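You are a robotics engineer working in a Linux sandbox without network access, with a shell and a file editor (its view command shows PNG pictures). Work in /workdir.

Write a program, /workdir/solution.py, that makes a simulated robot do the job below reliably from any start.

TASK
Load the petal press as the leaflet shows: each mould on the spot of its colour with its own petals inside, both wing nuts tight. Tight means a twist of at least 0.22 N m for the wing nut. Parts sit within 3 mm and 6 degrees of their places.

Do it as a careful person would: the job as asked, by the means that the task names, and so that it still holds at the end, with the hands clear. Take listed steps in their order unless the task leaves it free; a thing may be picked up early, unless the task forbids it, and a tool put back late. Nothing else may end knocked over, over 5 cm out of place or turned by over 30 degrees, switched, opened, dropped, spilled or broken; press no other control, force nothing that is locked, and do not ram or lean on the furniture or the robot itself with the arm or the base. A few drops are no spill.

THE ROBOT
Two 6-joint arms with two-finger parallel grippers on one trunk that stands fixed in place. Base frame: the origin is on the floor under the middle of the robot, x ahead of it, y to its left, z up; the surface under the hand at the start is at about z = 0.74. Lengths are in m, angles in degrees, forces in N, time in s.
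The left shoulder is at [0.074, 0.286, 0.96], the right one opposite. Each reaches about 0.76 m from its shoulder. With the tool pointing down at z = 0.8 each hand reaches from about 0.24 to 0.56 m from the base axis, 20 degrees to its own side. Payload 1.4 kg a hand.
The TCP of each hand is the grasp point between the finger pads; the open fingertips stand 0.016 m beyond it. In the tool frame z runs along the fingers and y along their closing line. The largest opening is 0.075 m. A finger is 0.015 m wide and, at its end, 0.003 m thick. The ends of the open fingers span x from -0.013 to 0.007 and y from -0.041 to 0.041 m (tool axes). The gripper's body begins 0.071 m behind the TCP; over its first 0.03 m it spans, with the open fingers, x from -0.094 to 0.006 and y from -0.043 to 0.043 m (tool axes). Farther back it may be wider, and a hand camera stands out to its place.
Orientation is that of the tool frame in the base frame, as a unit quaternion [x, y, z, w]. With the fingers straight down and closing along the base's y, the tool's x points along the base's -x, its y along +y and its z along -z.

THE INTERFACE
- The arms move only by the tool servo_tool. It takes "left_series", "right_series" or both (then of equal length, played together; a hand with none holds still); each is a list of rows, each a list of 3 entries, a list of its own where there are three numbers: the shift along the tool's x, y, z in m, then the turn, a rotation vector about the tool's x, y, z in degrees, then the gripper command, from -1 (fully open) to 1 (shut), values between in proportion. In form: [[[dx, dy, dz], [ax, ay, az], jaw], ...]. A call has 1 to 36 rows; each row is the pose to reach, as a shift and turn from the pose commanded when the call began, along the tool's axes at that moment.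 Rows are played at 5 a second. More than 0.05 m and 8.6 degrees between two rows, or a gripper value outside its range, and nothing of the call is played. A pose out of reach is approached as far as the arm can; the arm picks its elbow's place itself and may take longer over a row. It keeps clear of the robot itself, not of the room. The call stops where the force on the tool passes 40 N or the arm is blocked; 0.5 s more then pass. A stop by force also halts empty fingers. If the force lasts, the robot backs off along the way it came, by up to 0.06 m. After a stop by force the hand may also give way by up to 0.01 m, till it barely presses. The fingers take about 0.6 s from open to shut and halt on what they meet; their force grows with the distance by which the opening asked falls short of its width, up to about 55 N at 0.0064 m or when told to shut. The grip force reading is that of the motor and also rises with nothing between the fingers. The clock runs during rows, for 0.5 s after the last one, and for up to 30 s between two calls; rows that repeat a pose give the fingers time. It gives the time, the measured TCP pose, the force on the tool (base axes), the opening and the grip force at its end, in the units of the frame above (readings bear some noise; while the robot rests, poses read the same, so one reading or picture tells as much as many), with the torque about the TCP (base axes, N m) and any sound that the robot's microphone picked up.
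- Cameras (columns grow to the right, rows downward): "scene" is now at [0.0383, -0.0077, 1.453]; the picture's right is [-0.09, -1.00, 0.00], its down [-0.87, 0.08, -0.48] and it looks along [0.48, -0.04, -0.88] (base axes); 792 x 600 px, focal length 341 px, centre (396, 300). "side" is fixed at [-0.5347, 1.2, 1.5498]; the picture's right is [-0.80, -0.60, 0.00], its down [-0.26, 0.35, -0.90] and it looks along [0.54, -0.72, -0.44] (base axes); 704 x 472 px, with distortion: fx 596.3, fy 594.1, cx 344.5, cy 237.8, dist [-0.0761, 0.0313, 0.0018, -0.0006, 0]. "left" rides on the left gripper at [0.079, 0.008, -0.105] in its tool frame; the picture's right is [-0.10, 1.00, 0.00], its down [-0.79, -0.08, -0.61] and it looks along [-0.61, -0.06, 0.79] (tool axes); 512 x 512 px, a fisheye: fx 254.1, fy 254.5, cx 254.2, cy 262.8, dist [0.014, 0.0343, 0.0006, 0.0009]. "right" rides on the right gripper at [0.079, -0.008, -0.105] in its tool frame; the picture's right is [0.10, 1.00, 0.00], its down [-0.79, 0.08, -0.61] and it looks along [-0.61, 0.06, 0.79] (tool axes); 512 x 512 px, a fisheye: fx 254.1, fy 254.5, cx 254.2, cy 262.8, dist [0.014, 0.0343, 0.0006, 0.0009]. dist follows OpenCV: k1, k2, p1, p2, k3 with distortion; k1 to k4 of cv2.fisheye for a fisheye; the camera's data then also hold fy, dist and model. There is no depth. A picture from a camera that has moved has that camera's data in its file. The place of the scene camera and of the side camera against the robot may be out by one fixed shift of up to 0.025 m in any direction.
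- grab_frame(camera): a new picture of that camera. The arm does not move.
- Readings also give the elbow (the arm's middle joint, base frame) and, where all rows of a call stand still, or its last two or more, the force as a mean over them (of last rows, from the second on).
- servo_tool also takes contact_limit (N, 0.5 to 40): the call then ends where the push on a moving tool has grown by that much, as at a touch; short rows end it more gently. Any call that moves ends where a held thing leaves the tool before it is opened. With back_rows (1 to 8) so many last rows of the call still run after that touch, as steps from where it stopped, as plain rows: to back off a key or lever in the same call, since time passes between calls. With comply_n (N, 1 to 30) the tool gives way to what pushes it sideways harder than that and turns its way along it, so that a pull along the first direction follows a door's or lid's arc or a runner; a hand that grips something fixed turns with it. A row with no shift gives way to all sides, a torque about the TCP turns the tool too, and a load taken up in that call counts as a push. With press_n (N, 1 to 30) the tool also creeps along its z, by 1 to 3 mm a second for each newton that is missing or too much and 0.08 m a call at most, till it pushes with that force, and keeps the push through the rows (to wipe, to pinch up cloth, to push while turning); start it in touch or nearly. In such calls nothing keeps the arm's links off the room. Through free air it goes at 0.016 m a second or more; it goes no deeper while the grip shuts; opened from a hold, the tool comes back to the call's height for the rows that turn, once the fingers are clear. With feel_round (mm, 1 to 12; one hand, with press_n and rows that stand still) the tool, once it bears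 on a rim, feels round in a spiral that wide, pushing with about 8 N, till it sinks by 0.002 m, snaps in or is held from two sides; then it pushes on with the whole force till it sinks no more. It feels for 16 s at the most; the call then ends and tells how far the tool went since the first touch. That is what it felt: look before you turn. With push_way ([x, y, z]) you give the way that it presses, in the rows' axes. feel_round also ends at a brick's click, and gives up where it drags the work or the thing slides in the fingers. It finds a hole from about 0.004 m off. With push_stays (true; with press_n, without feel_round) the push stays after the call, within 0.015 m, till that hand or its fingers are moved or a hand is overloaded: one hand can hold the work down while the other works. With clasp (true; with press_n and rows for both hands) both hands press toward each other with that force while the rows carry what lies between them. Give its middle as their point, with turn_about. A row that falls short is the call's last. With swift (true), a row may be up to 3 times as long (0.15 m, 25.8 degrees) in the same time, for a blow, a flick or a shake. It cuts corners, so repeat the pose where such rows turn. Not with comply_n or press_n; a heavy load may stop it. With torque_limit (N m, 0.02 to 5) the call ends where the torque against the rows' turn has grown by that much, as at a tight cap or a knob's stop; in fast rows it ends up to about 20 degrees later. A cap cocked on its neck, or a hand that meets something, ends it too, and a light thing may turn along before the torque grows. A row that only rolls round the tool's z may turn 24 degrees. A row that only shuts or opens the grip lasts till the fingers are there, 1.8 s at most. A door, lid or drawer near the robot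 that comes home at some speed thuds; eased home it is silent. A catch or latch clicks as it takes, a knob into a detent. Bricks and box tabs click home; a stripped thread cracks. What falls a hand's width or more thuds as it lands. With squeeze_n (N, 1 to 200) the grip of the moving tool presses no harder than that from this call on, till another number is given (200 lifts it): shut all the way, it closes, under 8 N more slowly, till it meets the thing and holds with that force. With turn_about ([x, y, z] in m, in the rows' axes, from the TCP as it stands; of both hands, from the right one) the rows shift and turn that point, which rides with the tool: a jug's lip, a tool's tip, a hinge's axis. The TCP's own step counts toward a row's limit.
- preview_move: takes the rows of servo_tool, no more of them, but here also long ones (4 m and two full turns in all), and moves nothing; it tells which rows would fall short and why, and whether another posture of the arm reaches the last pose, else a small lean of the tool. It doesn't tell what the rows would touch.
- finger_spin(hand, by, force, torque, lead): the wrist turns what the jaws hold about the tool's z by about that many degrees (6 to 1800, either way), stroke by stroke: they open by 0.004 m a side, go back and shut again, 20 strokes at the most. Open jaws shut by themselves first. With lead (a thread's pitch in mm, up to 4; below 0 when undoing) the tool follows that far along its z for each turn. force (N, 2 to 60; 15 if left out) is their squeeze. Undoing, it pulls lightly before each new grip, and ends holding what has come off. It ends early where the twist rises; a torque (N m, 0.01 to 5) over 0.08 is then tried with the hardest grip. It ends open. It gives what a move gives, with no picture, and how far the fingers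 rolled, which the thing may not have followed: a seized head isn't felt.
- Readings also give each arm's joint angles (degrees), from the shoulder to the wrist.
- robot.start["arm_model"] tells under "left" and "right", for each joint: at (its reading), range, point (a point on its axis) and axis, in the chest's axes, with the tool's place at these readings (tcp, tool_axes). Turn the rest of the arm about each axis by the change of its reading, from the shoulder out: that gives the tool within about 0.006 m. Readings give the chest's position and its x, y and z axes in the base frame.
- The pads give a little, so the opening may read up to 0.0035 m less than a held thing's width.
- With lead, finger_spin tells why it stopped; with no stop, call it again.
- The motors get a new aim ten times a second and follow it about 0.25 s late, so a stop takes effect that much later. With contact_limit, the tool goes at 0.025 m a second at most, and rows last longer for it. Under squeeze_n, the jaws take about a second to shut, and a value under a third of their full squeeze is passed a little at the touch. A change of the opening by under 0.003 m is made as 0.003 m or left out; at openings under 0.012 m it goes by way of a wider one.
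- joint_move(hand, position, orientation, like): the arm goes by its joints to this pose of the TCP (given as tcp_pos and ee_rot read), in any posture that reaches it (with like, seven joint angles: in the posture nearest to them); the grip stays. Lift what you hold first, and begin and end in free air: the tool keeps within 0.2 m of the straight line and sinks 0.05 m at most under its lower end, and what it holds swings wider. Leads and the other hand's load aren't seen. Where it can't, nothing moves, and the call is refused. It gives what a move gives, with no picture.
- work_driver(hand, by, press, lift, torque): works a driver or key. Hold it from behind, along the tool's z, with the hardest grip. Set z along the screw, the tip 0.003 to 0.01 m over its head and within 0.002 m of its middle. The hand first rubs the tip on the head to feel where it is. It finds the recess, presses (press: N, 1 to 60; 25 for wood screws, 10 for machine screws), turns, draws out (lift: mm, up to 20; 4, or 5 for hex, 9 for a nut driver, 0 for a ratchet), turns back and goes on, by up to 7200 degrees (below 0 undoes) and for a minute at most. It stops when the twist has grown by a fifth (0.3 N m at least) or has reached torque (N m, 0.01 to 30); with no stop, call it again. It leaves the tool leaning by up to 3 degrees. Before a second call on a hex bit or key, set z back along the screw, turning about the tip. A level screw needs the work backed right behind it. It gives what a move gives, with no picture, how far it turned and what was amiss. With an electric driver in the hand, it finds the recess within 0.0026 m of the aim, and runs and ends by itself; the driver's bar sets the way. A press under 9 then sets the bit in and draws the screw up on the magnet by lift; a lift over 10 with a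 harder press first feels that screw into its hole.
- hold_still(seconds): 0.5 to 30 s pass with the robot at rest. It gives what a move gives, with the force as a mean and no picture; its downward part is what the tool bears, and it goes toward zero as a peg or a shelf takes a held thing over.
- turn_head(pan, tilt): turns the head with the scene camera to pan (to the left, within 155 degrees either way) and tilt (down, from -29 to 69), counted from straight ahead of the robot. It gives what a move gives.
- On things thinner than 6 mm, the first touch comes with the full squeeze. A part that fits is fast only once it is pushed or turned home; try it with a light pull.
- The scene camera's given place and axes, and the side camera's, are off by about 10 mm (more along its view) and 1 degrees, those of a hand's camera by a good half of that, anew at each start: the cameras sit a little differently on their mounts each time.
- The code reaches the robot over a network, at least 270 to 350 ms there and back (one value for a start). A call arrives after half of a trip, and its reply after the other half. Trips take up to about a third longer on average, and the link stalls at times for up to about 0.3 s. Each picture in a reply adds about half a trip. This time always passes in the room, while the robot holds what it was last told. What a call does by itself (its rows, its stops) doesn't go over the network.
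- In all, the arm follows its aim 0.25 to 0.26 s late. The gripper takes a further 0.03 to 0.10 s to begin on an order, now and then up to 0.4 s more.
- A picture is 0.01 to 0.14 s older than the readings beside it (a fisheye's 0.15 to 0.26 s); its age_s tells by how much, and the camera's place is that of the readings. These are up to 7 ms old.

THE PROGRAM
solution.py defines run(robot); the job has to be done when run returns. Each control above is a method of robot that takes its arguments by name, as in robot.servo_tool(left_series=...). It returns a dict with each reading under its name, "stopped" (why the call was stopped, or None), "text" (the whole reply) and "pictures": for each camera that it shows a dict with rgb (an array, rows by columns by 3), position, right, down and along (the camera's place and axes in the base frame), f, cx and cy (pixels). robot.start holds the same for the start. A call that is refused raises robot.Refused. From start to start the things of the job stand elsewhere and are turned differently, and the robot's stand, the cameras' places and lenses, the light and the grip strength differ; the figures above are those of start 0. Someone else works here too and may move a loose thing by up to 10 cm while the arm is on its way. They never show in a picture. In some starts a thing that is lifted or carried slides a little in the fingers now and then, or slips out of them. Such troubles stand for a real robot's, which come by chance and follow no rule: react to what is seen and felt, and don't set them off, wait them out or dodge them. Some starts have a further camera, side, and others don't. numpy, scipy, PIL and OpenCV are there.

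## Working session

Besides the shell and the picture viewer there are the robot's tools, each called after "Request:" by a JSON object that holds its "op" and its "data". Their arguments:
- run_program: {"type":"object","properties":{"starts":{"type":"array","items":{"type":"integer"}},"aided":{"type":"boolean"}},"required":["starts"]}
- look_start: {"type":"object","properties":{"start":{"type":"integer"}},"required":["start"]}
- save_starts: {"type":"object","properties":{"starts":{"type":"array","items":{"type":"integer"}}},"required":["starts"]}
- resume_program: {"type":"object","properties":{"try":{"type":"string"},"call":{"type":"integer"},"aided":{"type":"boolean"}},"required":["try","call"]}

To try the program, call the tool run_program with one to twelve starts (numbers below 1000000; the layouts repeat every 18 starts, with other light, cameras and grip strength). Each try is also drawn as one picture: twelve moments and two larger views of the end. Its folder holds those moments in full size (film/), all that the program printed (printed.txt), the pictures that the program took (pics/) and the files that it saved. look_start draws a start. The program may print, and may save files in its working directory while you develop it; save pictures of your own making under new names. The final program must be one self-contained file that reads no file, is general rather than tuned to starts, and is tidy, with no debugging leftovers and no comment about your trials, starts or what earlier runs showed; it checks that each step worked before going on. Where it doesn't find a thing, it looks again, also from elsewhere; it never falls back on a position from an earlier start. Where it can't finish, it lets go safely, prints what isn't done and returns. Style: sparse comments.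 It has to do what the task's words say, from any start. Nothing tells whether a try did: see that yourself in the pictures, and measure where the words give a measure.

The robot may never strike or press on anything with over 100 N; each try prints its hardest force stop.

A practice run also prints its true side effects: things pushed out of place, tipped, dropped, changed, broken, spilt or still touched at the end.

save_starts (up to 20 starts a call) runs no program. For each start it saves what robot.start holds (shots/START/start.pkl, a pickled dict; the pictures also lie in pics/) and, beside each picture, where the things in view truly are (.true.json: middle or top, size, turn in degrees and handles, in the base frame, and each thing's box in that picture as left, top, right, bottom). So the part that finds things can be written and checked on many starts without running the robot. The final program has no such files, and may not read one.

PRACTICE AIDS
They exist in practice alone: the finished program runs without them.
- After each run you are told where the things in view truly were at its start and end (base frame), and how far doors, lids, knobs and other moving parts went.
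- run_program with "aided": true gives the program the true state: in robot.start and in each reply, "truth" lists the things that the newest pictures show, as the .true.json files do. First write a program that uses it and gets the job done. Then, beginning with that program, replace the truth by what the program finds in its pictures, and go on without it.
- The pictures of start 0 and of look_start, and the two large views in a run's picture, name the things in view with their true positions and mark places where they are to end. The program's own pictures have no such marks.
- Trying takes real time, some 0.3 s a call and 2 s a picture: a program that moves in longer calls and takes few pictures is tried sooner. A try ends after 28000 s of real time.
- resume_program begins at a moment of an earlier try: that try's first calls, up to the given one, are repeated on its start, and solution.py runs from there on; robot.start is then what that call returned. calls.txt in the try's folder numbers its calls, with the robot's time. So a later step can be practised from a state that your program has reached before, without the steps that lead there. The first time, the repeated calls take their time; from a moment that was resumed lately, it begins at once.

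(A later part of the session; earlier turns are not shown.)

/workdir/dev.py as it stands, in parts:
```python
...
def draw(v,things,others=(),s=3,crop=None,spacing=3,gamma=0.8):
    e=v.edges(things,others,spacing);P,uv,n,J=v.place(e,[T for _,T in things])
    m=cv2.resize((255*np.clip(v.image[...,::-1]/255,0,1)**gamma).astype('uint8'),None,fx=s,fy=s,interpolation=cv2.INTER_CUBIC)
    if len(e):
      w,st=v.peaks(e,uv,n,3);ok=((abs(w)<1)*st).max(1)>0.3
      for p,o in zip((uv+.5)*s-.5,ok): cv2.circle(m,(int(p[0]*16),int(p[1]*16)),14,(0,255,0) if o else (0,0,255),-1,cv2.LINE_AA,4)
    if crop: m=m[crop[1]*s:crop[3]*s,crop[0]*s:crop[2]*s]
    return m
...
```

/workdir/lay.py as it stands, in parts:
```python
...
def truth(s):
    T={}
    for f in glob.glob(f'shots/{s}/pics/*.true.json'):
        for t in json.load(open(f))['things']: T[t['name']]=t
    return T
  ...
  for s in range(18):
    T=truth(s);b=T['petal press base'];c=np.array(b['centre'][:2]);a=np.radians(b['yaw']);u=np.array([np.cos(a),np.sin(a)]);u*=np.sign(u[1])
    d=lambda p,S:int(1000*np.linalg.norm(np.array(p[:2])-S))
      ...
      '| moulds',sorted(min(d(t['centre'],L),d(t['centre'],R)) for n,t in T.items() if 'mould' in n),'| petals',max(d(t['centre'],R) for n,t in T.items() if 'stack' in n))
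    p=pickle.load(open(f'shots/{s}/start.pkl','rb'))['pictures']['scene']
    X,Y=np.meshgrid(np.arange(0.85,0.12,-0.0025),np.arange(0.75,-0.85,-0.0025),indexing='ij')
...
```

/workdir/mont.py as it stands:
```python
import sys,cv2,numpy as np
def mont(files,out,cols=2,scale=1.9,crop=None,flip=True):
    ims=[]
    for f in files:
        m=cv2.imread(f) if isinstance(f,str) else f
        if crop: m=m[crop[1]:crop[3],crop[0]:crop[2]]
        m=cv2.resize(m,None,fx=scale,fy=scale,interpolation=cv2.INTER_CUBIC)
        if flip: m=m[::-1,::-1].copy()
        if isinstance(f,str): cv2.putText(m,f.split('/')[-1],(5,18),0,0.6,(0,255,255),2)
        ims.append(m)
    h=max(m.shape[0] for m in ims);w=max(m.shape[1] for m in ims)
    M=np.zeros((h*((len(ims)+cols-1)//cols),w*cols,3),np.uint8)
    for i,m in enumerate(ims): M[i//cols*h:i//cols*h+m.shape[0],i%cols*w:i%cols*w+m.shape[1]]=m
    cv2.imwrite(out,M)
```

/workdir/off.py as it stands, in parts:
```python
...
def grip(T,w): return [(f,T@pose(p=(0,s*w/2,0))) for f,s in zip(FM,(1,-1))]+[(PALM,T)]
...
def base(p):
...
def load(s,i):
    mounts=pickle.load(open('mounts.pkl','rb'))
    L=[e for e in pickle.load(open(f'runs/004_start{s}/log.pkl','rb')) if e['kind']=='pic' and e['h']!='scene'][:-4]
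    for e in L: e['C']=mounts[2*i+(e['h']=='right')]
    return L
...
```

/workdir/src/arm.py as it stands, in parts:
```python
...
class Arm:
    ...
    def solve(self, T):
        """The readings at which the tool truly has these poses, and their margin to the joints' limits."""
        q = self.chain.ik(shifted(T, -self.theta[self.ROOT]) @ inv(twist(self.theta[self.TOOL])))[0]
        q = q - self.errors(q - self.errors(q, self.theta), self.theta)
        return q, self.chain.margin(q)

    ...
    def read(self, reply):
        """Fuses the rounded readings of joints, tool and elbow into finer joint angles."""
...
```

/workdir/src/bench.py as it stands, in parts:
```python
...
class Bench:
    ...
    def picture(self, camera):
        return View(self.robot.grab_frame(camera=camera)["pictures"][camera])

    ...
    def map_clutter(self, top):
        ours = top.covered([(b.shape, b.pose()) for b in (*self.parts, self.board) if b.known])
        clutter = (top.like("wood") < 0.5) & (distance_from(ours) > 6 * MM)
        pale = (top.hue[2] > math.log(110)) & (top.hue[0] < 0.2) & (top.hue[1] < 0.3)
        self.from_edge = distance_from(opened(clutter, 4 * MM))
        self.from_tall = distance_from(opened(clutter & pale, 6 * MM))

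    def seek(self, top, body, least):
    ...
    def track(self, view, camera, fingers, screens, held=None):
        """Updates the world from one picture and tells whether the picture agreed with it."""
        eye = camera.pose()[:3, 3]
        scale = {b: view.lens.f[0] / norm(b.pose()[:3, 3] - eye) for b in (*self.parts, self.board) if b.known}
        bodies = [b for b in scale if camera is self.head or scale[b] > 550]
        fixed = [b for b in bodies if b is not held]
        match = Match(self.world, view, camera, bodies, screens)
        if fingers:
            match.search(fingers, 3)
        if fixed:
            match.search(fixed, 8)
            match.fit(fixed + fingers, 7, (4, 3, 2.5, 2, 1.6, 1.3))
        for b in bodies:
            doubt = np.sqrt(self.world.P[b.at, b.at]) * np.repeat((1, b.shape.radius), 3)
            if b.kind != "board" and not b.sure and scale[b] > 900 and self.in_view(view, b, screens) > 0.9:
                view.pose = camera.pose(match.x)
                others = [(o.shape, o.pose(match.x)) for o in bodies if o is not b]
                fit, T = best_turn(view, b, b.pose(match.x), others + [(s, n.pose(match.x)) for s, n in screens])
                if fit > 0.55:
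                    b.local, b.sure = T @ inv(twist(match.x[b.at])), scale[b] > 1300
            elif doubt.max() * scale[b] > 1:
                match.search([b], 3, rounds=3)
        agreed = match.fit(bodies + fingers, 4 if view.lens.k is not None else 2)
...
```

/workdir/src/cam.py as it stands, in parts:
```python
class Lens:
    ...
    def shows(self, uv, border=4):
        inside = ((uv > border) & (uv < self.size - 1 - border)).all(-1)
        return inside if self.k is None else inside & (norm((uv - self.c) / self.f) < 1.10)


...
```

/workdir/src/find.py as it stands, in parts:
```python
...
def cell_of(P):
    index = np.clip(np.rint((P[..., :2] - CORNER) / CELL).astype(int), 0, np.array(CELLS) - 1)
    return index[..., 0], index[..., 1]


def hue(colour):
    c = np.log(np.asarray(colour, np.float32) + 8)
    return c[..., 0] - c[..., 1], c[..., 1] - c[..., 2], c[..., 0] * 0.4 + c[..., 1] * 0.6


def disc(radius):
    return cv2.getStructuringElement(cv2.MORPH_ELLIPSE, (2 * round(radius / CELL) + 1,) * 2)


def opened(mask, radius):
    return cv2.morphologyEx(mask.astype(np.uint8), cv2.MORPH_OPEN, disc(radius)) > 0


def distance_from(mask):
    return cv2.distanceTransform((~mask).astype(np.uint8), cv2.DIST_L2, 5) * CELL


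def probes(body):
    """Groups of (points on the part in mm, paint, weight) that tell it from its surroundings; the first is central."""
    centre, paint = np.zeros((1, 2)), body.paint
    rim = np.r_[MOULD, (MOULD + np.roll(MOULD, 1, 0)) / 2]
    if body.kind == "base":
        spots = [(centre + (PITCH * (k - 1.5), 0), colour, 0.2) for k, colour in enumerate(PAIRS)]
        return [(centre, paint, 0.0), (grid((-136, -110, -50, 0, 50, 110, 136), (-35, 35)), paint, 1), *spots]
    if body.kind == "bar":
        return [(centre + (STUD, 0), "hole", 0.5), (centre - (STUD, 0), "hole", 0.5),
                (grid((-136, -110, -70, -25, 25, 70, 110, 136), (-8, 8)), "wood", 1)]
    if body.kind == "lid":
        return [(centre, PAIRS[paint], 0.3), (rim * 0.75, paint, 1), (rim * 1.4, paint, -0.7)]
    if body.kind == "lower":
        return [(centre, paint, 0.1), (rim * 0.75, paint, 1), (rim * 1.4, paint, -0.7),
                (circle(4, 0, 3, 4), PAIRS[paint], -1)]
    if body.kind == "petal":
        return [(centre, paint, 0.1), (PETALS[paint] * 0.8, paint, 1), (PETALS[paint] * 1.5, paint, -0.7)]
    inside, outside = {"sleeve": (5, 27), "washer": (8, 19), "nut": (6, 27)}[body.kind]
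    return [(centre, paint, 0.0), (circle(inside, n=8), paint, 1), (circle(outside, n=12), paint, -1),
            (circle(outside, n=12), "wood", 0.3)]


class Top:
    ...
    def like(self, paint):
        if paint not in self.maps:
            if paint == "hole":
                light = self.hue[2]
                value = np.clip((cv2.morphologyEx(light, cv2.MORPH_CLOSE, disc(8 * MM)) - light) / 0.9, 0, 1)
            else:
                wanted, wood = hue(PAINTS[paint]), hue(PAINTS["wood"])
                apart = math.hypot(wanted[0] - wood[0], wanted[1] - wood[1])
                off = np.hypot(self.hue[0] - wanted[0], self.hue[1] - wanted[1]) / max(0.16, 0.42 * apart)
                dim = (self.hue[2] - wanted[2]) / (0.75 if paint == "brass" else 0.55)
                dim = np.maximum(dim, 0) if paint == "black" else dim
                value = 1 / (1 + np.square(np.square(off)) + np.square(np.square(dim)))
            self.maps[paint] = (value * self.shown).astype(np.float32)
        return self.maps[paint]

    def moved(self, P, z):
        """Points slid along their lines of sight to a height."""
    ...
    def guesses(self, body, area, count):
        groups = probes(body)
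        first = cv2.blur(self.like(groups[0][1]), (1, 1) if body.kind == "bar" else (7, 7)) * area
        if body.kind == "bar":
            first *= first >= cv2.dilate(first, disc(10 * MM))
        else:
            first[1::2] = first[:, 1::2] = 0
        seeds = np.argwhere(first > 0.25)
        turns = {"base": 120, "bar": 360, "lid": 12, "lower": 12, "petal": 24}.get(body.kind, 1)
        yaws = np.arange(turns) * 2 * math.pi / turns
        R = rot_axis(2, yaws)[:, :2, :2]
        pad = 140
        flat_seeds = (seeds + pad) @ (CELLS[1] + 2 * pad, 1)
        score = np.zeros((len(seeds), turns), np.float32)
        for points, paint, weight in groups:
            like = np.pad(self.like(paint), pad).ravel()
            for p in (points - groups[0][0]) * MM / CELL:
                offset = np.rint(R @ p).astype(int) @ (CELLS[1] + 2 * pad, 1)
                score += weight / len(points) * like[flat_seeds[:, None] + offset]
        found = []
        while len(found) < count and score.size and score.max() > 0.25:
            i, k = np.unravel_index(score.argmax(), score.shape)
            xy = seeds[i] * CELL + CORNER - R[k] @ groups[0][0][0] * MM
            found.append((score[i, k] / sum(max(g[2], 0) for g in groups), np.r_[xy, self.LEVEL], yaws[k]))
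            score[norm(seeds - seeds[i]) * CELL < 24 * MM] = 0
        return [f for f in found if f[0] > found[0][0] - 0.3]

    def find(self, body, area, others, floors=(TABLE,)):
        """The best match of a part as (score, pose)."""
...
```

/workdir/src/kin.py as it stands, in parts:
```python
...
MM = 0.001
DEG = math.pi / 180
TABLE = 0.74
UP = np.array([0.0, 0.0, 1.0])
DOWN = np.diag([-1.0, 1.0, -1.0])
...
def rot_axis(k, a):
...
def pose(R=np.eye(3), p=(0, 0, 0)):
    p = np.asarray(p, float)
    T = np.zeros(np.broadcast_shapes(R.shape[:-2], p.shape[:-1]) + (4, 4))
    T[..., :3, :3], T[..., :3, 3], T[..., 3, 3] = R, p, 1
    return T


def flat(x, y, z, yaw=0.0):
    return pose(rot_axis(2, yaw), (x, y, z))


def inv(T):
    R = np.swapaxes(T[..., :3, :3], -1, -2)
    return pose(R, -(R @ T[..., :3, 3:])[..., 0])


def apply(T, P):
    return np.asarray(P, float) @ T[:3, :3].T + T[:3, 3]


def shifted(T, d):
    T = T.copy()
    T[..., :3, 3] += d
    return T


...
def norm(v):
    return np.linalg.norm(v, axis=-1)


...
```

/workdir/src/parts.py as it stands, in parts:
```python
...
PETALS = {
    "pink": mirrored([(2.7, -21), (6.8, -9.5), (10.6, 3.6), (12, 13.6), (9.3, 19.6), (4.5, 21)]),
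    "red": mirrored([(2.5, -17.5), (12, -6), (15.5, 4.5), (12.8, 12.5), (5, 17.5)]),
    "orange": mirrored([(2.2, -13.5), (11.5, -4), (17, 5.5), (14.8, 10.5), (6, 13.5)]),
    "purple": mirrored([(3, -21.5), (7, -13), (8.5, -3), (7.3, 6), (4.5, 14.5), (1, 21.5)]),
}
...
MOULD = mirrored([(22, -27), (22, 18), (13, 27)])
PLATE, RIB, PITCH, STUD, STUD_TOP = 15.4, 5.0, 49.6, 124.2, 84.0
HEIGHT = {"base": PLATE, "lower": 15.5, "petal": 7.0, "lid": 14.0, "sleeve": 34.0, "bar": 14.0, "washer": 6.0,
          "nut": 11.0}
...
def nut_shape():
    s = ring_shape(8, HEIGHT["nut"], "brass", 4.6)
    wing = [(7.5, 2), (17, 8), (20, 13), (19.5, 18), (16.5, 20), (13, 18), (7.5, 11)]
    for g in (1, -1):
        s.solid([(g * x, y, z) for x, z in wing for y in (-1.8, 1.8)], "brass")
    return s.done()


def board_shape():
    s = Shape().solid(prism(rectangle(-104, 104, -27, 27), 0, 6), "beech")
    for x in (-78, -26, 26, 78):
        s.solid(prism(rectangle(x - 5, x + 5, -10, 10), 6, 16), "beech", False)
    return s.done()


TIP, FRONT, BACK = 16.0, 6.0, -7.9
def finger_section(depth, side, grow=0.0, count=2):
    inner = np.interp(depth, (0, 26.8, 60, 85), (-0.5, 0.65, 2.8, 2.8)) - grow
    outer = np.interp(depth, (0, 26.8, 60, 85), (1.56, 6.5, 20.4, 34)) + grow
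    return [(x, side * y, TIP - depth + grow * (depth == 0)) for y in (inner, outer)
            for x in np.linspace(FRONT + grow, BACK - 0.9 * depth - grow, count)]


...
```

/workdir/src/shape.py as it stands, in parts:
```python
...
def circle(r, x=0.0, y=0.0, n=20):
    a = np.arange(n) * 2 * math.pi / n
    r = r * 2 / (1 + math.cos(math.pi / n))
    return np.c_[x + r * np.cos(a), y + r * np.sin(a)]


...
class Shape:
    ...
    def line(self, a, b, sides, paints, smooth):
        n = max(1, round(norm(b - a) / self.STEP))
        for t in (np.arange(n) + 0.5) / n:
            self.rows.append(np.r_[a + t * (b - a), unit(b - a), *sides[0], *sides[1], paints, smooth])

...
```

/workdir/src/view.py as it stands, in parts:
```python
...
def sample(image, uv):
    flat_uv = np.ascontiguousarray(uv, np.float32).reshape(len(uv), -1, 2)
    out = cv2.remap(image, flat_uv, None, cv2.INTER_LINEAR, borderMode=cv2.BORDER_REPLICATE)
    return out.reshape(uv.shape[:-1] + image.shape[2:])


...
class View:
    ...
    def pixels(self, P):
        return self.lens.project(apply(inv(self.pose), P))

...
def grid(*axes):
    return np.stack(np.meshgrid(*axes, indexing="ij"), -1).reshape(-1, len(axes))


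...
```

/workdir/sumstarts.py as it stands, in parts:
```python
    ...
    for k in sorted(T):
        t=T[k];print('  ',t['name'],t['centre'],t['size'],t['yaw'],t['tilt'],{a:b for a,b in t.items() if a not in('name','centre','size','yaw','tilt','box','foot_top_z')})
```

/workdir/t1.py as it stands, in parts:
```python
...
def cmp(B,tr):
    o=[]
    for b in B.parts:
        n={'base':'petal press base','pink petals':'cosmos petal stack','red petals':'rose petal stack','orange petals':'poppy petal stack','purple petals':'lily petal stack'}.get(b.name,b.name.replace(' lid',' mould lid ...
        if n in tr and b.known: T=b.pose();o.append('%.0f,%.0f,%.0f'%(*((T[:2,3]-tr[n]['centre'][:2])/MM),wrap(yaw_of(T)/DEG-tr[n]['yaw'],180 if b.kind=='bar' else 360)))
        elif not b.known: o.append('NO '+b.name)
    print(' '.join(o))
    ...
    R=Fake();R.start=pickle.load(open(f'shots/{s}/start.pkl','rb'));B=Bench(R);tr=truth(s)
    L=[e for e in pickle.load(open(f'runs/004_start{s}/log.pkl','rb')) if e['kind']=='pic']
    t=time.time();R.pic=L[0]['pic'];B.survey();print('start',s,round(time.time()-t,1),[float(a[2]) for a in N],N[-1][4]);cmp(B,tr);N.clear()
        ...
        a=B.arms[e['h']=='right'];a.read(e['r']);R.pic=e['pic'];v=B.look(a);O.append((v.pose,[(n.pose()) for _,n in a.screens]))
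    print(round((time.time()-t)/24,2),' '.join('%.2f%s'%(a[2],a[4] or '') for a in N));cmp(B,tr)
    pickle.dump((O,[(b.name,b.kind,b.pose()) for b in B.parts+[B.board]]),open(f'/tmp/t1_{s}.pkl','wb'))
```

```bash
cd /workdir && python - <<'E'
s=open('src/find.py').read()
a=s.index('            if paint == "hole":');b=s.index('            self.maps[paint] =')
s=s[:a]+'''            light = self.hue[2]
            if paint == "hole":
                ring = disc(10 * MM) - np.pad(disc(8 * MM), 1)
                value = np.clip((cv2.erode(light, ring) - light) / 0.7, 0, 1)
            elif paint == "black":
                value = np.clip((math.log(105) - light) / 0.3, 0, 1) * (1 - self.like("brass") * (light > math.log(70)))
            else:
                wanted, wood = hue(PAINTS[paint]), hue(PAINTS["wood"])
                apart = math.hypot(wanted[0] - wood[0], wanted[1] - wood[1])
                off = np.hypot(self.hue[0] - wanted[0], self.hue[1] - wanted[1]) / max(0.16, 0.45 * apart)
                dim = (light - wanted[2]) / (0.75 if paint == "brass" else 0.55)
                value = 1 / (1 + np.square(np.square(off)) + np.square(np.square(dim)))
'''+s[b:]
s=s.replace('''[(centre, PAIRS[paint], 0.3), (rim * 0.75, paint, 1), (rim * 1.4, paint, -0.7)]''','''[(centre, paint, -0.3), (rim * 0.75, paint, 1), (rim * 1.4, paint, -0.7), (centre, PAIRS[paint], 0.3)]''')
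s=s.replace('''(1, 1) if body.kind == "bar" else (7, 7)) * area''','''({"bar": 1, "lid": 19}.get(body.kind, 7),) * 2) * area''')
open('src/find.py','w').write(s)
s=open('t1.py').read()
s=s.replace("a[4] or ''","[m for m in a[4] if m[0]!='petal board'] or ''")
open('t1.py','w').write(s)
E
python t1.py 0 1 3 > /tmp/o1 & python t1.py 6 9 13; wait; cat /tmp/o1
```

```text
start 6 1.1 [0.73, 0.82, 0.76, 0.73, 0.72, 0.84, 0.82, 0.84, 0.79, 0.52, 0.81, 0.82, 0.69, 0.82, 0.93, 0.92, 0.91, 0.82, 0.93, 0.91, 0.88] []
-23,11,-0 -19,7,-0 -24,3,2 -19,4,-1 -19,2,1 -27,-0,-1 -22,6,1 -24,-1,0 -18,-1,-1 NO clamp bar -25,23,1 -24,27,5 -25,21,1 -23,24,-1
0.3 0.93 0.96 0.88 0.95 0.93 0.94 0.93 0.94 0.95 0.95 0.94 0.93 0.94 0.87 0.90 0.91 0.88 0.88 0.92 0.86 0.87 0.89 0.88 0.92
-5,1,-0 -5,1,0 -5,1,0 -5,1,-0 -5,2,-0 -4,2,0 -5,1,0 -5,2,0 -5,3,-0 NO clamp bar -5,1,0 -5,1,-1 -5,2,0 -5,1,0
start 9 1.0 [0.79, 0.89, 0.82, 0.79, 0.75, 0.82, 0.83, 0.77, 0.83, 0.96, 0.81, 0.76, 0.67, 0.83, 0.91, 0.85, 0.87, 0.86, 0.91, 0.89, 0.97] []
4,-11,-1 4,-13,1 4,-15,0 4,-14,0 4,-14,-0 4,-13,-0 3,-13,1 3,-15,-0 3,-15,2 4,-11,0 2,-8,-0 2,-7,-3 2,-9,-0 2,-8,0
0.28 0.94 0.94 0.91 0.92 0.88 0.91 0.96 0.93 0.92 0.92 0.93 0.92 0.87 0.93 0.84 0.88 0.83 0.87 0.91 0.88 0.83 0.84 0.86 0.87[('clamp bar', 77, 0.4)]
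5,1,-0 5,1,0 4,2,0 4,1,0 4,2,-0 5,2,-0 4,2,0 4,2,0 5,1,0 3,1,-0 4,0,-0 4,-1,-0 5,0,-1 4,0,0
start 13 1.0 [0.85, 0.82, 0.83, 0.81, 0.75, 0.83, 0.85, 0.87, 0.86, 1.0, 0.84, 0.84, 0.69, 0.83, 0.96, 0.96, 0.83, 0.83, 0.86, 0.78, 0.97] []
-0,-6,-2 6,-3,-2 12,-2,-1 9,-2,-2 12,-8,-3 11,-5,-1 5,-6,-1 8,-8,-1 7,-6,-1 -0,-4,-1 -9,-4,-1 -11,-3,-2 -7,-3,4 -10,-4,-1
0.33 0.94 0.93 0.95 0.97 0.95 0.91 0.91 0.92 0.91 0.96 0.93 0.97 0.84 0.89 0.86 0.92 0.95[('nut 2', 12, 0.0)] 0.95 0.92 0.92 0.95 0.94 0.91 0.93
1,-4,-1 2,-3,-0 3,-2,-0 2,-3,-1 4,-3,-0 3,-3,0 2,-3,-0 2,-4,-0 2,-4,-0 -1,-4,0 -1,-4,-0 -3,-5,-1 -0,-4,-2 -2,-5,-1
start 0 1.2 [0.79, 0.8, 0.78, 0.8, 0.74, 0.87, 0.84, 0.84, 0.82, 0.91, 0.83, 0.83, 0.7, 0.81, 0.95, 0.94, 0.97, 0.89, 0.93, 0.89, 0.92] []
-16,-1,0 -23,-8,0 -17,-11,1 -15,-6,-0 -14,-9,2 -19,-6,-1 -17,-4,-1 -21,-10,1 -16,-4,-2 -14,-0,-0 -17,5,2 -18,6,-7 -17,5,1 -16,5,-0
0.23 0.95 0.89 0.96 0.94 0.92 0.91 0.90 0.89 0.91 0.92 0.87 0.89 0.90 0.95 0.93 0.88 0.93 0.90 0.90 0.92 0.92 0.92 0.93 0.96
-10,-1,0 -11,-0,0 -10,-0,1 -10,1,0 -10,0,0 -11,0,-0 -10,0,-0 -10,0,0 -10,1,-1 -11,-1,0 -10,-1,0 -10,-2,-0 -11,-1,-0 -10,-2,1
start 1 1.4 [0.84, 0.86, 0.81, 0.73, 0.72, 0.87, 0.83, 0.88, 0.85, 0.95, 0.84, 0.81, 0.66, 0.82, 0.93, 0.92, 0.85, 0.79, 0.89, 0.89, 0.94] []
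-10,28,-0 -10,32,0 -6,37,-0 -4,36,-1 -7,38,-2 -6,34,-0 -9,36,-1 -7,35,-0 -9,32,1 -13,28,-0 -14,26,-0 -14,25,-11 -13,26,15 -15,26,-1
0.25 0.94 0.90 0.92 0.87 0.81 0.90 0.89 0.94 0.89 0.96 0.93 0.94 0.89 0.89 0.89 0.93 0.88 0.92 0.91 0.90 0.91 0.91 0.88 0.91
6,-0,0 7,-0,0 9,0,-1 8,0,0 8,1,-0 8,-0,-0 8,1,0 8,0,-0 7,-1,-0 5,-1,0 5,-1,0 5,-3,1 5,0,1 5,-1,-0
start 3 0.8 [0.75, 0.81, 0.73, 0.69, 0.64, 0.79, 0.76, 0.8, 0.76, 0.78, 0.78, 0.81, 0.7, 0.8, 0.93, 0.92, 0.97, 0.95, 0.92, 0.9, 0.94] []
-6,4,1 -6,2,1 -11,8,0 -8,7,-0 -10,7,0 -9,9,-0 -8,7,-0 -10,8,-0 -10,6,-2 -11,5,0 -5,-1,-1 -4,-3,-1 -6,1,-3 -4,-3,-1
0.4 0.97 0.88 0.93 0.94 0.93 0.91 0.94 0.93 0.94 0.95 0.92 0.92 0.90 0.86 0.87 0.89 0.86 0.90 0.92 0.81 0.90 0.88 0.80 0.90
-1,-6,-1 -2,-5,-1 4,-4,-0 1,-6,-1 1,-4,-1 4,-5,-1 0,-5,-1 3,-5,-1 2,-5,-0 0,-3,-1 -4,-6,-1 -5,-6,-0 -4,-5,-3 -5,-6,-1
```

```bash
cd /workdir && python - <<'E'
s=open('src/find.py').read()
s=s.replace("value = np.clip((cv2.erode(light, ring) - light) / 0.7, 0, 1)","value = cv2.dilate(np.clip((cv2.erode(light, ring) - light) / 0.7, 0, 1), disc(6 * MM))")
s=s.replace('''({"bar": 1, "lid": 19}.get(body.kind, 7),) * 2)''','''({"bar": 11, "lid": 19}.get(body.kind, 7),) * 2)''')
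open('src/find.py','w').write(s)
E
python t1.py 6 | head -2
cat > t3.py <<'E'
from dev import *
S=6;A=[];Bd=[]
g=np.stack(np.meshgrid(np.arange(-25*S,25*S+1)/S,np.arange(30*S,-8*S-1,-1)/S),-1)*MM
for s in(0,1,3,6,9,13):
    O,P=pickle.load(open(f'/tmp/t1_{s}.pkl','rb'));L=[e for e in pickle.load(open(f'runs/004_start{s}/log.pkl','rb')) if e['kind']=='pic'][1:25]
    for e,(C,_) in zip(L,O):
        if e['h']!='right': continue
        v=View(e['pic']);v.pose=C
        for n,k,T in P:
            d=apply(inv(T),C[:3,3])
            if not v.lens.shows(v.pixels(T[:3,3]),30): continue
            if k=='nut':
                m=sample(v.image,v.pixels(apply(T,np.dstack([g[...,0],0*g[...,0],g[...,1]]))));m=np.clip(m[...,::-1],0,255).astype('u1').copy()
                for x in range(-25,26,5):
                    for y in range(-5,31,5): cv2.circle(m,((x+25)*S,(30-y)*S),1,(0,0,255) if x*y==0 else (255,255,255),-1)
                cv2.putText(m,'%d %d %d'%tuple(d/MM),(2,12),0,.45,(255,0,0))
                A.append((abs(d[1])/norm(d)**2.5,m))
            if k=='board' and norm(d)<.2 and len(Bd)<3:
                c=v.pixels(T[:3,3]).astype(int);Bd.append(draw(v,[(board_shape(),T)],s=2,crop=(max(c[0]-150,0),max(c[1]-110,0),c[0]+150,c[1]+110)))
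A.sort(key=lambda a:-a[0]);mont([a[1] for a in A[:12]],'a.png',6,1,flip=False);mont(Bd,'b.png',3,1,flip=False)
a=cv2.imread('a.png');b=cv2.imread('b.png');mont([a,b],'a.png',1,1,flip=False)
E
python t3.py
```

```text
start 6 2.2 [0.73, 0.82, 0.76, 0.73, 0.72, 0.84, 0.82, 0.84, 0.79, 0.76, 0.81, 0.82, 0.69, 0.82, 0.93, 0.92, 0.91, 0.82, 0.93, 0.91, 0.87] []
-23,11,-0 -19,7,-0 -24,3,2 -19,4,-1 -19,2,1 -27,-0,-1 -22,6,1 -24,-1,0 -18,-1,-1 -19,18,-0 -25,23,1 -24,27,5 -25,21,1 -23,24,-1
```

View /workdir/a.png

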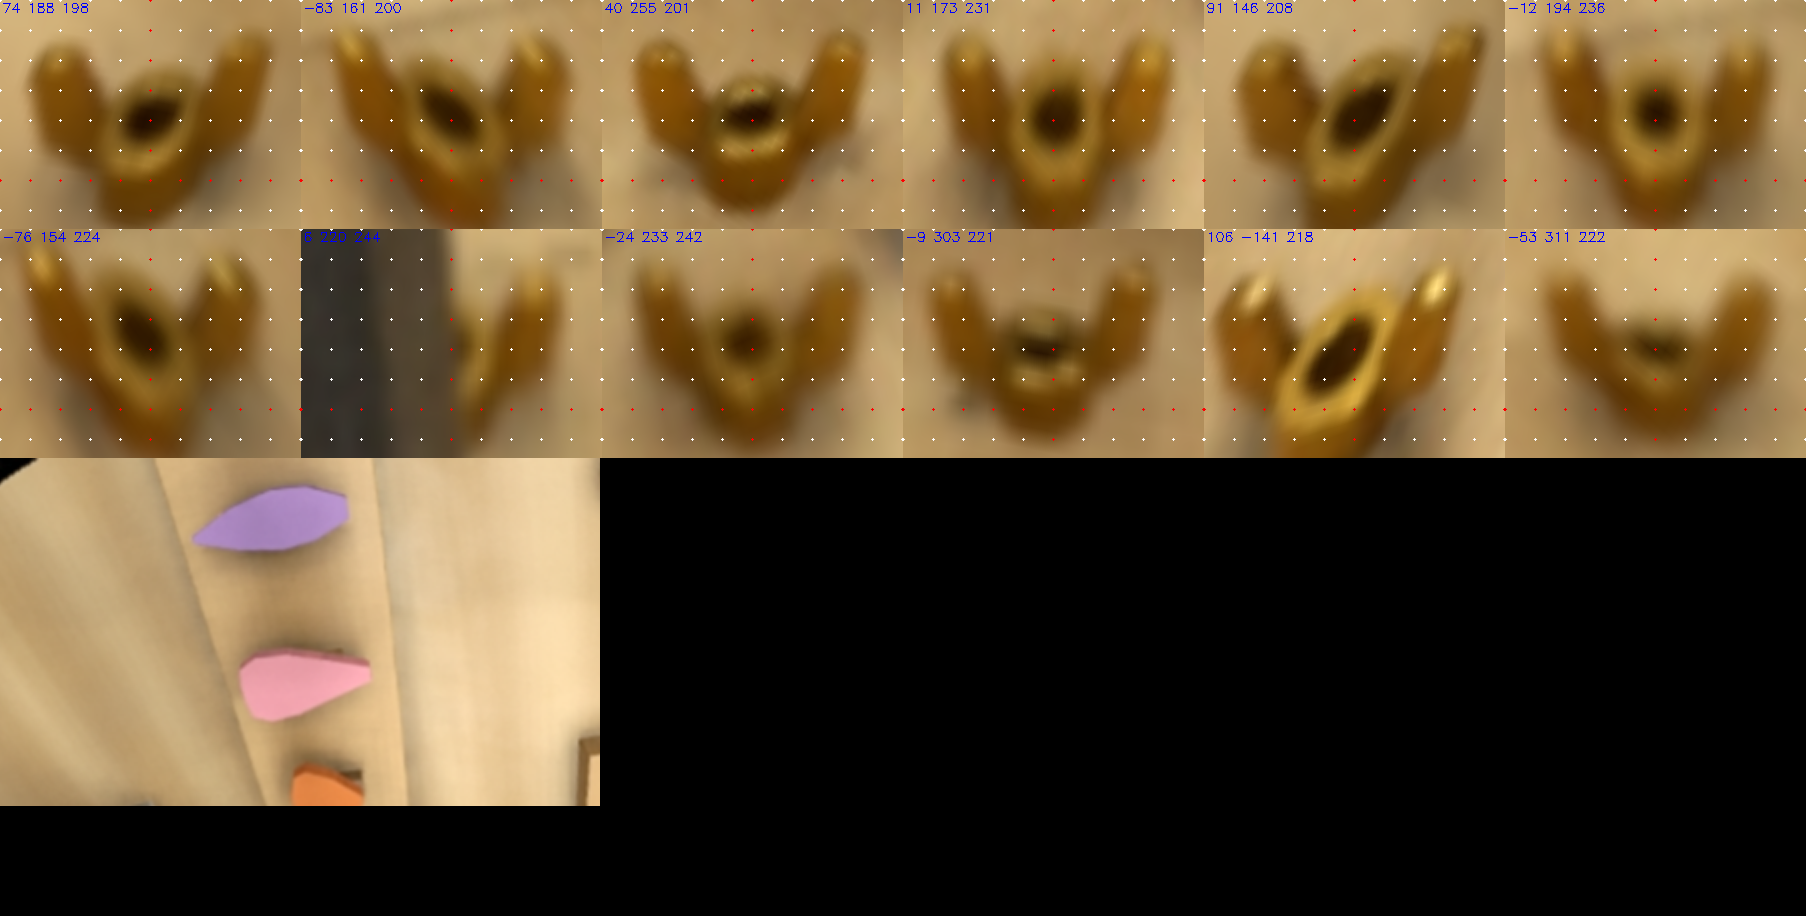

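```bash
cd /workdir && python - <<'E'
from mont import mont
import glob
f=sorted(glob.glob('shots/*/pics/*side.png'));print(len(f))
mont(f[:4],'a.png',2,1,flip=False,crop=(0,40,704,400))
E
```

```text
18
```

View /workdir/a.png

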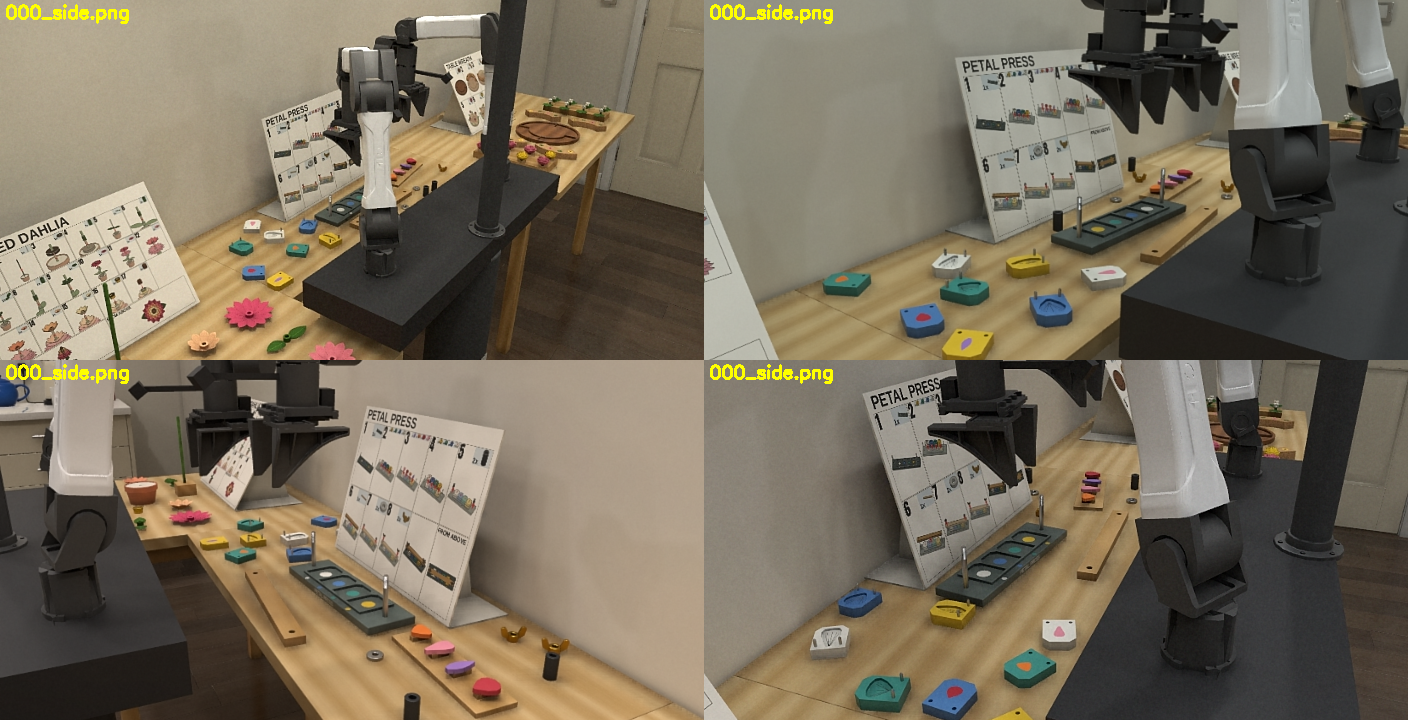

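```bash
cd /workdir && python - <<'E'
s=open('src/bench.py').read()
s=s.replace('''        self.from_tall = distance_from(opened(clutter & pale, 6 * MM))
''','''        tall = np.maximum.accumulate(opened(clutter & pale, 8 * MM) & (np.arange(CELLS[0]) > 80)[:, None])
        self.from_tall = distance_from(tall) - np.cumsum(tall, 0) * CELL
        ends = np.where(self.table, np.arange(CELLS[0])[:, None], 0).max(0)[100:-100]
        self.wall = CORNER[0] + np.percentile(ends, 80) * CELL + 10 * MM

    def on_map(self, P):
        """Where the table below these points lay in the head's first picture."""
        P = apply(self.mapped @ inv(self.head.pose()), P * (1, 1, 0) + TABLE * UP) - self.mapped[:3, 3]
        return self.mapped[:3, 3] + P * (Top.LEVEL - self.mapped[2, 3]) / P[..., 2:]
''')
s=s.replace("for b in (*self.parts, self.board) if b.known}","for b in self.parts if b.known}").replace('b.kind != "board" and ','')
open('src/bench.py','w').write(s)
s=open('src/parts.py').read()
s=s.replace("[(7.5, 2), (17, 8), (20, 13), (19.5, 18), (16.5, 20), (13, 18), (7.5, 11)]","[(7.5, 3), (15.5, 7), (18.8, 15), (18.3, 19.5), (15.5, 21.5), (12.5, 19.5), (7.5, 11)]")
open('src/parts.py','w').write(s)
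E
cat > src/plan.py <<'E'


# ---------------------------------------------------------------- choosing grips and ways

# Height of the fingertips over a part's foot, and how far above its seat the part starts to engage, in mm.
TIP_HEIGHT = {"lower": 7.0, "petal": 3.0, "lid": 4.0, "sleeve": 20.0, "bar": 3.5, "washer": 1.0, "nut": 2.0}
ENTRY = {"lower": 5.0, "petal": 3.0, "lid": 7.5, "sleeve": 68.6, "bar": 34.6, "washer": 20.6, "nut": 0.0}
ROUND = ("sleeve", "washer")
LEANS = np.radians([-40, -30, -20, -10, 0, 8, 16, 23, 30, 36, 42, 48])


class Grip:
    """The tool's pose on a part: the fingers close level, and lean about their closing line."""

    def __init__(self, body, x, y, turn, width, lean, cost):
        half, tip = (FRONT - BACK) / 2, TIP_HEIGHT[body.kind]
        overlap = HEIGHT[body.kind] - tip
        R = rot_axis(1, -lean) @ DOWN
        along = np.clip(2 * half * math.sin(lean) / overlap, -1, 1) * (half - 2.5)
        G = pose(R, -R @ ((FRONT + BACK) / 2 + along, 0, TIP - overlap / 3) * MM)
        G[2, 3] += tip * MM - apply(G, np.array([(FRONT, 0, TIP), (BACK, 0, TIP)]) * MM)[:, 2].min()
        self.pose = flat(x * MM, y * MM, 0, turn) @ G
        self.width, self.lean, self.cost = width * MM, lean, cost


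def grips(body):
    quarter = math.pi / 2
    if body.kind in ROUND:
        holds = [(0, 0, 0, 18 if body.kind == "sleeve" else 23.5, 0)]
    elif body.kind == "nut":
        holds = [(0, 0, 0, 16, 0)]
    elif body.kind == "bar":
        holds = [(x, 0, 0, 32, abs(x + 15) / 40) for x in (0, -20, -45)]
    else:
        outline = PETALS[body.paint] if body.kind == "petal" else MOULD
        width, length = np.ptp(outline, axis=0)
        waist = outline[outline[:, 0].argmax(), 1] if body.kind == "petal" else -2
        holds = [(0, 0, k * quarter, length, 0) for k in (0, 2)] + [(0, waist, k * quarter, width, 0.7) for k in (1, 3)]
    return [Grip(body, *hold[:4], lean, hold[4]) for hold in holds for lean in LEANS]


def twins(body, T, seated=False):
    """The poses that look the same, or serve the same on the press."""
    count = 24 if body.kind in ROUND or (seated and body.kind == "nut") else 2 if body.kind in ("bar", "nut") else 1
    return T @ pose(rot_axis(2, np.arange(count) * 2 * math.pi / count))


def hand_points():
    """Balls that cover the hand: centres, radii and the finger that each rides on."""
    rows = [(*p, 0.05 * d, side) for side in (1, -1) for d in (0, 4, 9, 16, 27, 42, 60, 80)
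            for p in finger_section(d, side, 0, 3 + d // 16)[0 if d in (0, 27) else 3 + d // 16:]]
    rows += [(*p, 11, 0) for p in grid(np.linspace(-86, 0, 6), np.linspace(-38, 38, 5), [-78])]
    rows += [(*p, 11, 0) for p in grid((-86, 0), (-45, 45), [-105])]
    rows += [(*p, 8, 0) for p in at(circle(34, -44, 0, 6), -190)]
    rows += [(*p, 14, 0) for p in grid((70, 92), (-16, 0, 16), (-120, -100))]
    rows = np.array(rows, float)
    return rows[:, :3] * MM, rows[:, 3] * MM, rows[:, 4]


class Room:
    """Distances to everything but one part; the hand comes straight down, so only the gap sideways counts."""
    POINTS, RADII, SIDES = hand_points()
    AMPLE = 15 * MM

    def __init__(self, bench, without=None):
        self.bench, self.blocks = bench, []
        for b in (*bench.parts, bench.board):
            for _, corners, _ in b.shape.solids if b.known and b is not without else ():
                P = apply(b.pose(), corners)
                self.blocks.append((P[:, :2].min(0), P.max(0), ConvexHull(P[:, :2]).equations))

    def gaps(self, P, radii):
        mapped = self.bench.on_map(P)
        gap = np.minimum.reduce([self.bench.from_tall[cell_of(mapped)] + 0.3 * (P[..., 2] - TABLE) - 3 * MM,
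                                 self.bench.wall - mapped[..., 0], P[..., 0] - 0.14])
        low = P[..., 2] - radii
        gap[low < TABLE] = -1
        least, most = P.reshape(-1, 3).min(0) - 0.03, P.reshape(-1, 3).max(0) + 0.03
        for lo, hi, sides in self.blocks:
            if (hi > least).all() and (lo < most[:2]).all():
                near = (low < hi[2]) & (abs(P[..., :2] - (lo + hi[:2]) / 2) < (hi[:2] - lo) / 2 + 0.03).all(-1)
                gap[near] = np.minimum(gap[near], (P[near][:, :2] @ sides[:, :2].T + sides[:, 2]).max(-1))
        return np.minimum((gap - radii).min(-1), self.AMPLE)

    def hand(self, T, opening):
        P = self.POINTS + np.multiply.outer(np.zeros(len(T)) + opening, self.SIDES)[..., None] * (0, 0.5, 0)
        return self.gaps(P @ np.swapaxes(T[:, :3, :3], 1, 2) + T[:, None, :3, 3], self.RADII)

    def part(self, body, T):
        P = body.shape.rows[::4, :3]
        return self.gaps(P @ np.swapaxes(T[:, :3, :3], 1, 2) + T[:, None, :3, 3] + 0.2 * MM * UP, 0.0)


class Move:
    def __init__(self, arm, grip, start, end, cost):
        self.arm, self.grip, self.start, self.end, self.cost = arm, grip, start, end, cost
        self.final = True


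class Planner:
    DETOUR = 3.0

    def __init__(self, bench, body):
        self.bench, self.body, self.room, self.grips = bench, body, Room(bench, body), grips(body)
        self.G = np.array([g.pose for g in self.grips])
        self.widths, self.leans = np.array([(g.width, g.lean) for g in self.grips]).T

    def costs(self, arm, poses, seating=False, check=True):
        """The cost of each grip (columns) on the part at each pose (rows)."""
        T = poses[:, None] @ self.G
        rise = (ENTRY[self.body.kind] * seating + 6) * MM
        margin = np.minimum(arm.solve(T)[1], arm.solve(shifted(T, rise * UP))[1])
        lean = np.where(self.leans > 0, self.leans, -0.8 * self.leans) / DEG
        cost = (lean / (20 if seating else 30)) ** 2 + (5 * DEG / np.maximum(margin, DEG)) ** 2
        cost = cost + (seating * np.array([g.cost for g in self.grips]))
        cost[margin < 2.5 * DEG] = np.inf
        i, k = np.nonzero(cost < np.inf)
        if check and len(i):
            gap = self.room.hand(T[i, k], self.widths[k] + (3 if seating else 9) * MM) / MM + 1.5 * seating
            cost[i, k] += np.where(gap > 0.5, 6 / (1.5 + np.maximum(gap, 0)), np.inf)
        return cost

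    def spots(self):
        """Free level places on the table, for a change of grip or of hand."""
        P = grid(np.arange(0.24, 0.56, 0.02), np.arange(-0.4, 0.41, 0.02), [TABLE + 0.5 * MM])
        reach = min(norm(self.body.shape.corners[:, :2]).max(), 0.035)
        free = self.bench.from_edge[cell_of(self.bench.on_map(P))] > reach + 8 * MM
        P = P[free & (self.room.gaps(P[:, None] + at(np.r_[circle(reach), circle(reach / 2)], 0), 0.0) > 4 * MM)]
        turns = rot_axis(2, np.arange(12) * math.pi / 6)
        return pose(turns, P[:, None] * (1, 1, 0) + TABLE * UP)

    def plan(self, seat):
        arms = self.bench.arms
        starts, ends = twins(self.body, self.body.pose()), twins(self.body, seat, True)
        picks = np.array([self.costs(arm, starts) for arm in arms])
        places = np.array([self.costs(arm, ends, True) for arm in arms])
        total = picks.min(1) + places.min(1)
        a, k = np.unravel_index(total.argmin(), total.shape)
        best = Move(arms[a], self.grips[k], starts[picks[a, :, k].argmin()], ends[places[a, :, k].argmin()], total.min())
        if best.cost > picks.min() + places.min() + self.DETOUR + 1:
            best = self.detour(starts, picks, places, best)
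        return best

    def detour(self, starts, picks, places, best):
        arms, spots = self.bench.arms, self.spots()
        if not len(spots):
            return best
        rough = np.array([self.costs(arm, spots.reshape(-1, 4, 4), check=False) for arm in arms])
        put, take = ((rough + c.min(1)[:, None]).min((0, 2)).reshape(-1, 12) for c in (picks, places))
        alike = min(12, len(starts))
        take = np.tile(take.reshape(len(spots), alike, -1).min(1), alike)
        hope = (put + take).ravel() + self.DETOUR
        for n in np.argsort(hope)[:60:3]:
            T = spots.reshape(-1, 4, 4)[n]
            if hope[n] + 1 >= best.cost:
                break
            if self.room.part(self.body, T[None])[0] < 4 * MM:
                continue
            put = picks.min(1) + [self.costs(arm, T[None])[0] for arm in arms]
            take = places.min(1) + [self.costs(arm, twins(self.body, T)).min(0) for arm in arms]
            if put.min() + take.min() + self.DETOUR < best.cost:
                a, k = np.unravel_index(put.argmin(), put.shape)
                best = Move(arms[a], self.grips[k], starts[picks[a, :, k].argmin()], T, put.min() + take.min() + self.DETOUR)
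                best.final = False
        return best
E
cat > t4.py <<'E'
from dev import *
from lay import truth
import dev
dev.note=lambda *a:None
class Fake: pass
NM={'base':'petal press base','pink petals':'cosmos petal stack','red petals':'rose petal stack','orange petals':'poppy petal stack','purple petals':'lily petal stack','sleeve 1':'stop sleeve','washer 1':'thick washer'}
for s in map(int,sys.argv[1:]):
    R=Fake();R.start=pickle.load(open(f'shots/{s}/start.pkl','rb'));B=Bench(R);tr=truth(s)
    for b in B.parts:
        n=NM.get(b.name,b.name.replace(' lid',' mould lid'))
        if n in tr: b.put(flat(*tr[n]['centre'][:2],tr[n]['foot_top_z'][0],tr[n]['yaw']*DEG),1e-3)
    B.on_map=lambda P:P;bx=B.base.pose()[0,3];B.wall=bx+.22
    X=(CORNER[0]+np.arange(CELLS[0])*CELL)[:,None]+np.zeros(CELLS);Y=CORNER[1]+np.arange(CELLS[1])*CELL
    B.from_edge=X-(bx-.17);B.from_tall=np.where(abs(Y-B.base.pose()[1,3])<.2,bx+.075-X,.1)
    o=[];t=time.time()
    for grp,z in((B.lowers,0),(B.petals,12.5),(B.lids,19.5),(B.sleeves[:1]*2,0),([B.bar],34),(B.washers[:1]*2,48)):
        for k,b in enumerate(grp):
            if not b.known: o.append('?');continue
            x={4:PITCH*(k-1.5),2:STUD*(2*k-1),1:0}[len(grp)];seat=B.base.pose()@flat(x*MM,0,(PLATE+z)*MM)
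            m=Planner(B,b).plan(seat);d='%s%d/%.0f'%(m.arm.name[0],m.grip.lean/DEG,m.cost)
            if not m.final:
                old=b.local;b.local=m.end;m=Planner(B,b).plan(seat);b.local=old;d+='>%s%d'%(m.arm.name[0],m.grip.lean/DEG)+'!'*(not m.final)
            o.append(d+'x'*(m.grip.cost==.7))
            if len(grp)!=2: b.local=seat
        o.append('|')
    print(s,round(time.time()-t,1),' '.join(o))
E
python t4.py 0 1 2 3 4 5 6 7 8 > /tmp/o1 & python t4.py 9 10 11 12 13 14 15 16 17 >/tmp/o2; wait; cat /tmp/o1 /tmp/o2
```

```text
0 2.8 l0/1 l16/2 l23/3 r8/1 | r0/1 r0/2x r8/2x r0/1 | l23/5x l16/2 l23/3 l0/5>r0 | r0/1 r0/1 | r0/1 | r0/1 r0/1 |
1 2.3 l16/3x l8/3x l0/1 l0/2 | r0/1 r8/2 r8/2 r8/2 | l16/2 l8/3x l48/10>l0 l-10/1 | l-40/inf l-40/inf | r0/1 | r0/1 r-10/2 |
2 5.1 l0/7>l-29 l36/8x l36/18>l48x l8/11>r42 | r-20/6 r23/4x r-10/3 r0/1 | l29/5x l36/8x l36/12>r29 l0/8>r29 | l-29/3 r0/1 | r23/4 | r36/6 r0/1 |
3 3.0 l8/5x r0/1 l0/4>r0 r16/2 | r8/2x r0/2x r0/2x r0/1 | r0/2x l23/3 l0/5>r0 r0/1 | r0/1 r0/1 | r0/1 | r0/1 r0/1 |
4 4.8 l29/4 l16/2 l8/5>r0 l0/5>r0 | r0/1 r0/2x r8/2x r0/1 | l0/2x l16/4x r-10/2 l0/5>r0 | r0/1 r0/1 | r0/1 | r0/1 r0/1 |
5 4.3 l29/4 l36/8x l0/8>r23 l36/11>r23 | r-10/2 r8/2 r8/2 r0/1 | r16/2 l0/5>r0 r23/4 l-10/5>r0 | l-10/2 r0/1 | r0/1 | r-20/2 r0/1 |
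6 3.7 l29/5x r16/3 l8/5>r0 l0/5>r0 | r0/1 r8/2x r8/2x r0/1 | r0/1 l0/5>r0 r8/1 r-29/4 | r-20/2 r-20/2 | r0/1 | r0/1 r0/1 |
7 4.8 l42/11>l23 l29/6x l0/8>r23 l-40/inf | r16/3 r8/2 r8/2 r0/1 | l-10/7>l23 l36/6 r16/4x l0/5>r0 | r-20/2 r0/1 | r0/1 | r-20/2 r0/1 |
8 3.9 l-20/2 l0/3x l16/2 l-20/6>r8 | r8/2 r8/2x r8/2x r0/1 | l-20/2 l0/1 r8/4x l0/5>r0 | r-20/2 r0/1 | r0/1 | r-20/2 r0/1 |
9 2.1 l0/1 l-20/4 l0/1 l0/5>r0 | r16/2 r8/2x r8/2x r0/1 | l-20/2 l0/1 l0/1 l8/1 | r-20/3 r0/1 | l0/1 | r-20/2 r0/1 |
10 3.9 l23/4 r16/3 l0/4>r0 l0/4>r0 | r0/1 r8/2x r8/2 r0/1 | l36/8>r0 l-20/6>r0 r8/1 r23/3 | r0/1 r0/1 | r0/1 | r0/1 r0/1 |
11 1.9 l0/3x l-40/inf l8/1 l16/2 | r16/2x r8/2x r0/2x r0/2x | l-10/1 l0/3x l0/3 l0/5>r0 | r-10/1 r0/1 | r0/1 | r-10/1 r0/1 |
12 4.9 r16/2 l8/1 l16/2 r0/1 | r0/1 r8/2x r8/2 r0/1 | l-29/7>r0 l0/5>r0 r8/1 l-20/6>r0 | r0/1 r0/1 | r0/1 | r0/1 r0/1 |
13 2.1 l0/1 l16/2 l16/6>l8 l23/3 | r0/5>l0 r29/5x r23/3x r8/2 | l0/1 l0/1 l16/2 l23/3 | l-10/2 r0/1 | l8/1 | l29/4 r0/1 |
14 3.8 l8/1 l16/2 l23/5x l0/5>r-10 | r29/5x r23/3x r16/2x r0/1 | l8/1 l16/4x l23/7>r16 l0/5>r-10 | r36/6 r36/6 | r16/2 | l0/1 r0/1 |
15 3.7 l23/4x r0/1 l29/7>r0 l16/6>r0 | r0/1 r8/2x r8/2x r0/1 | r16/2 l29/4 l0/5>r0 r8/1 | r0/1 r0/1 | r0/1 | r0/1 r0/1 |
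16 3.4 l16/6>l-10 l-10/3 l0/7>r23 l0/6>r23 | r16/2 r8/2x r8/2 r0/1 | l16/3x l29/4 r23/3 l0/5>r-10 | r-20/3 r0/1 | r0/1 | r-20/2 r0/1 |
17 6.8 l0/5>r0 r0/1 l0/4>r0 r23/3 | r8/2x r0/2x r8/2x r0/1 | r0/1 l0/5>r0 r0/1 l0/5>r0 | r0/1 r0/1 | r0/1 | r0/1 r0/1 |
```

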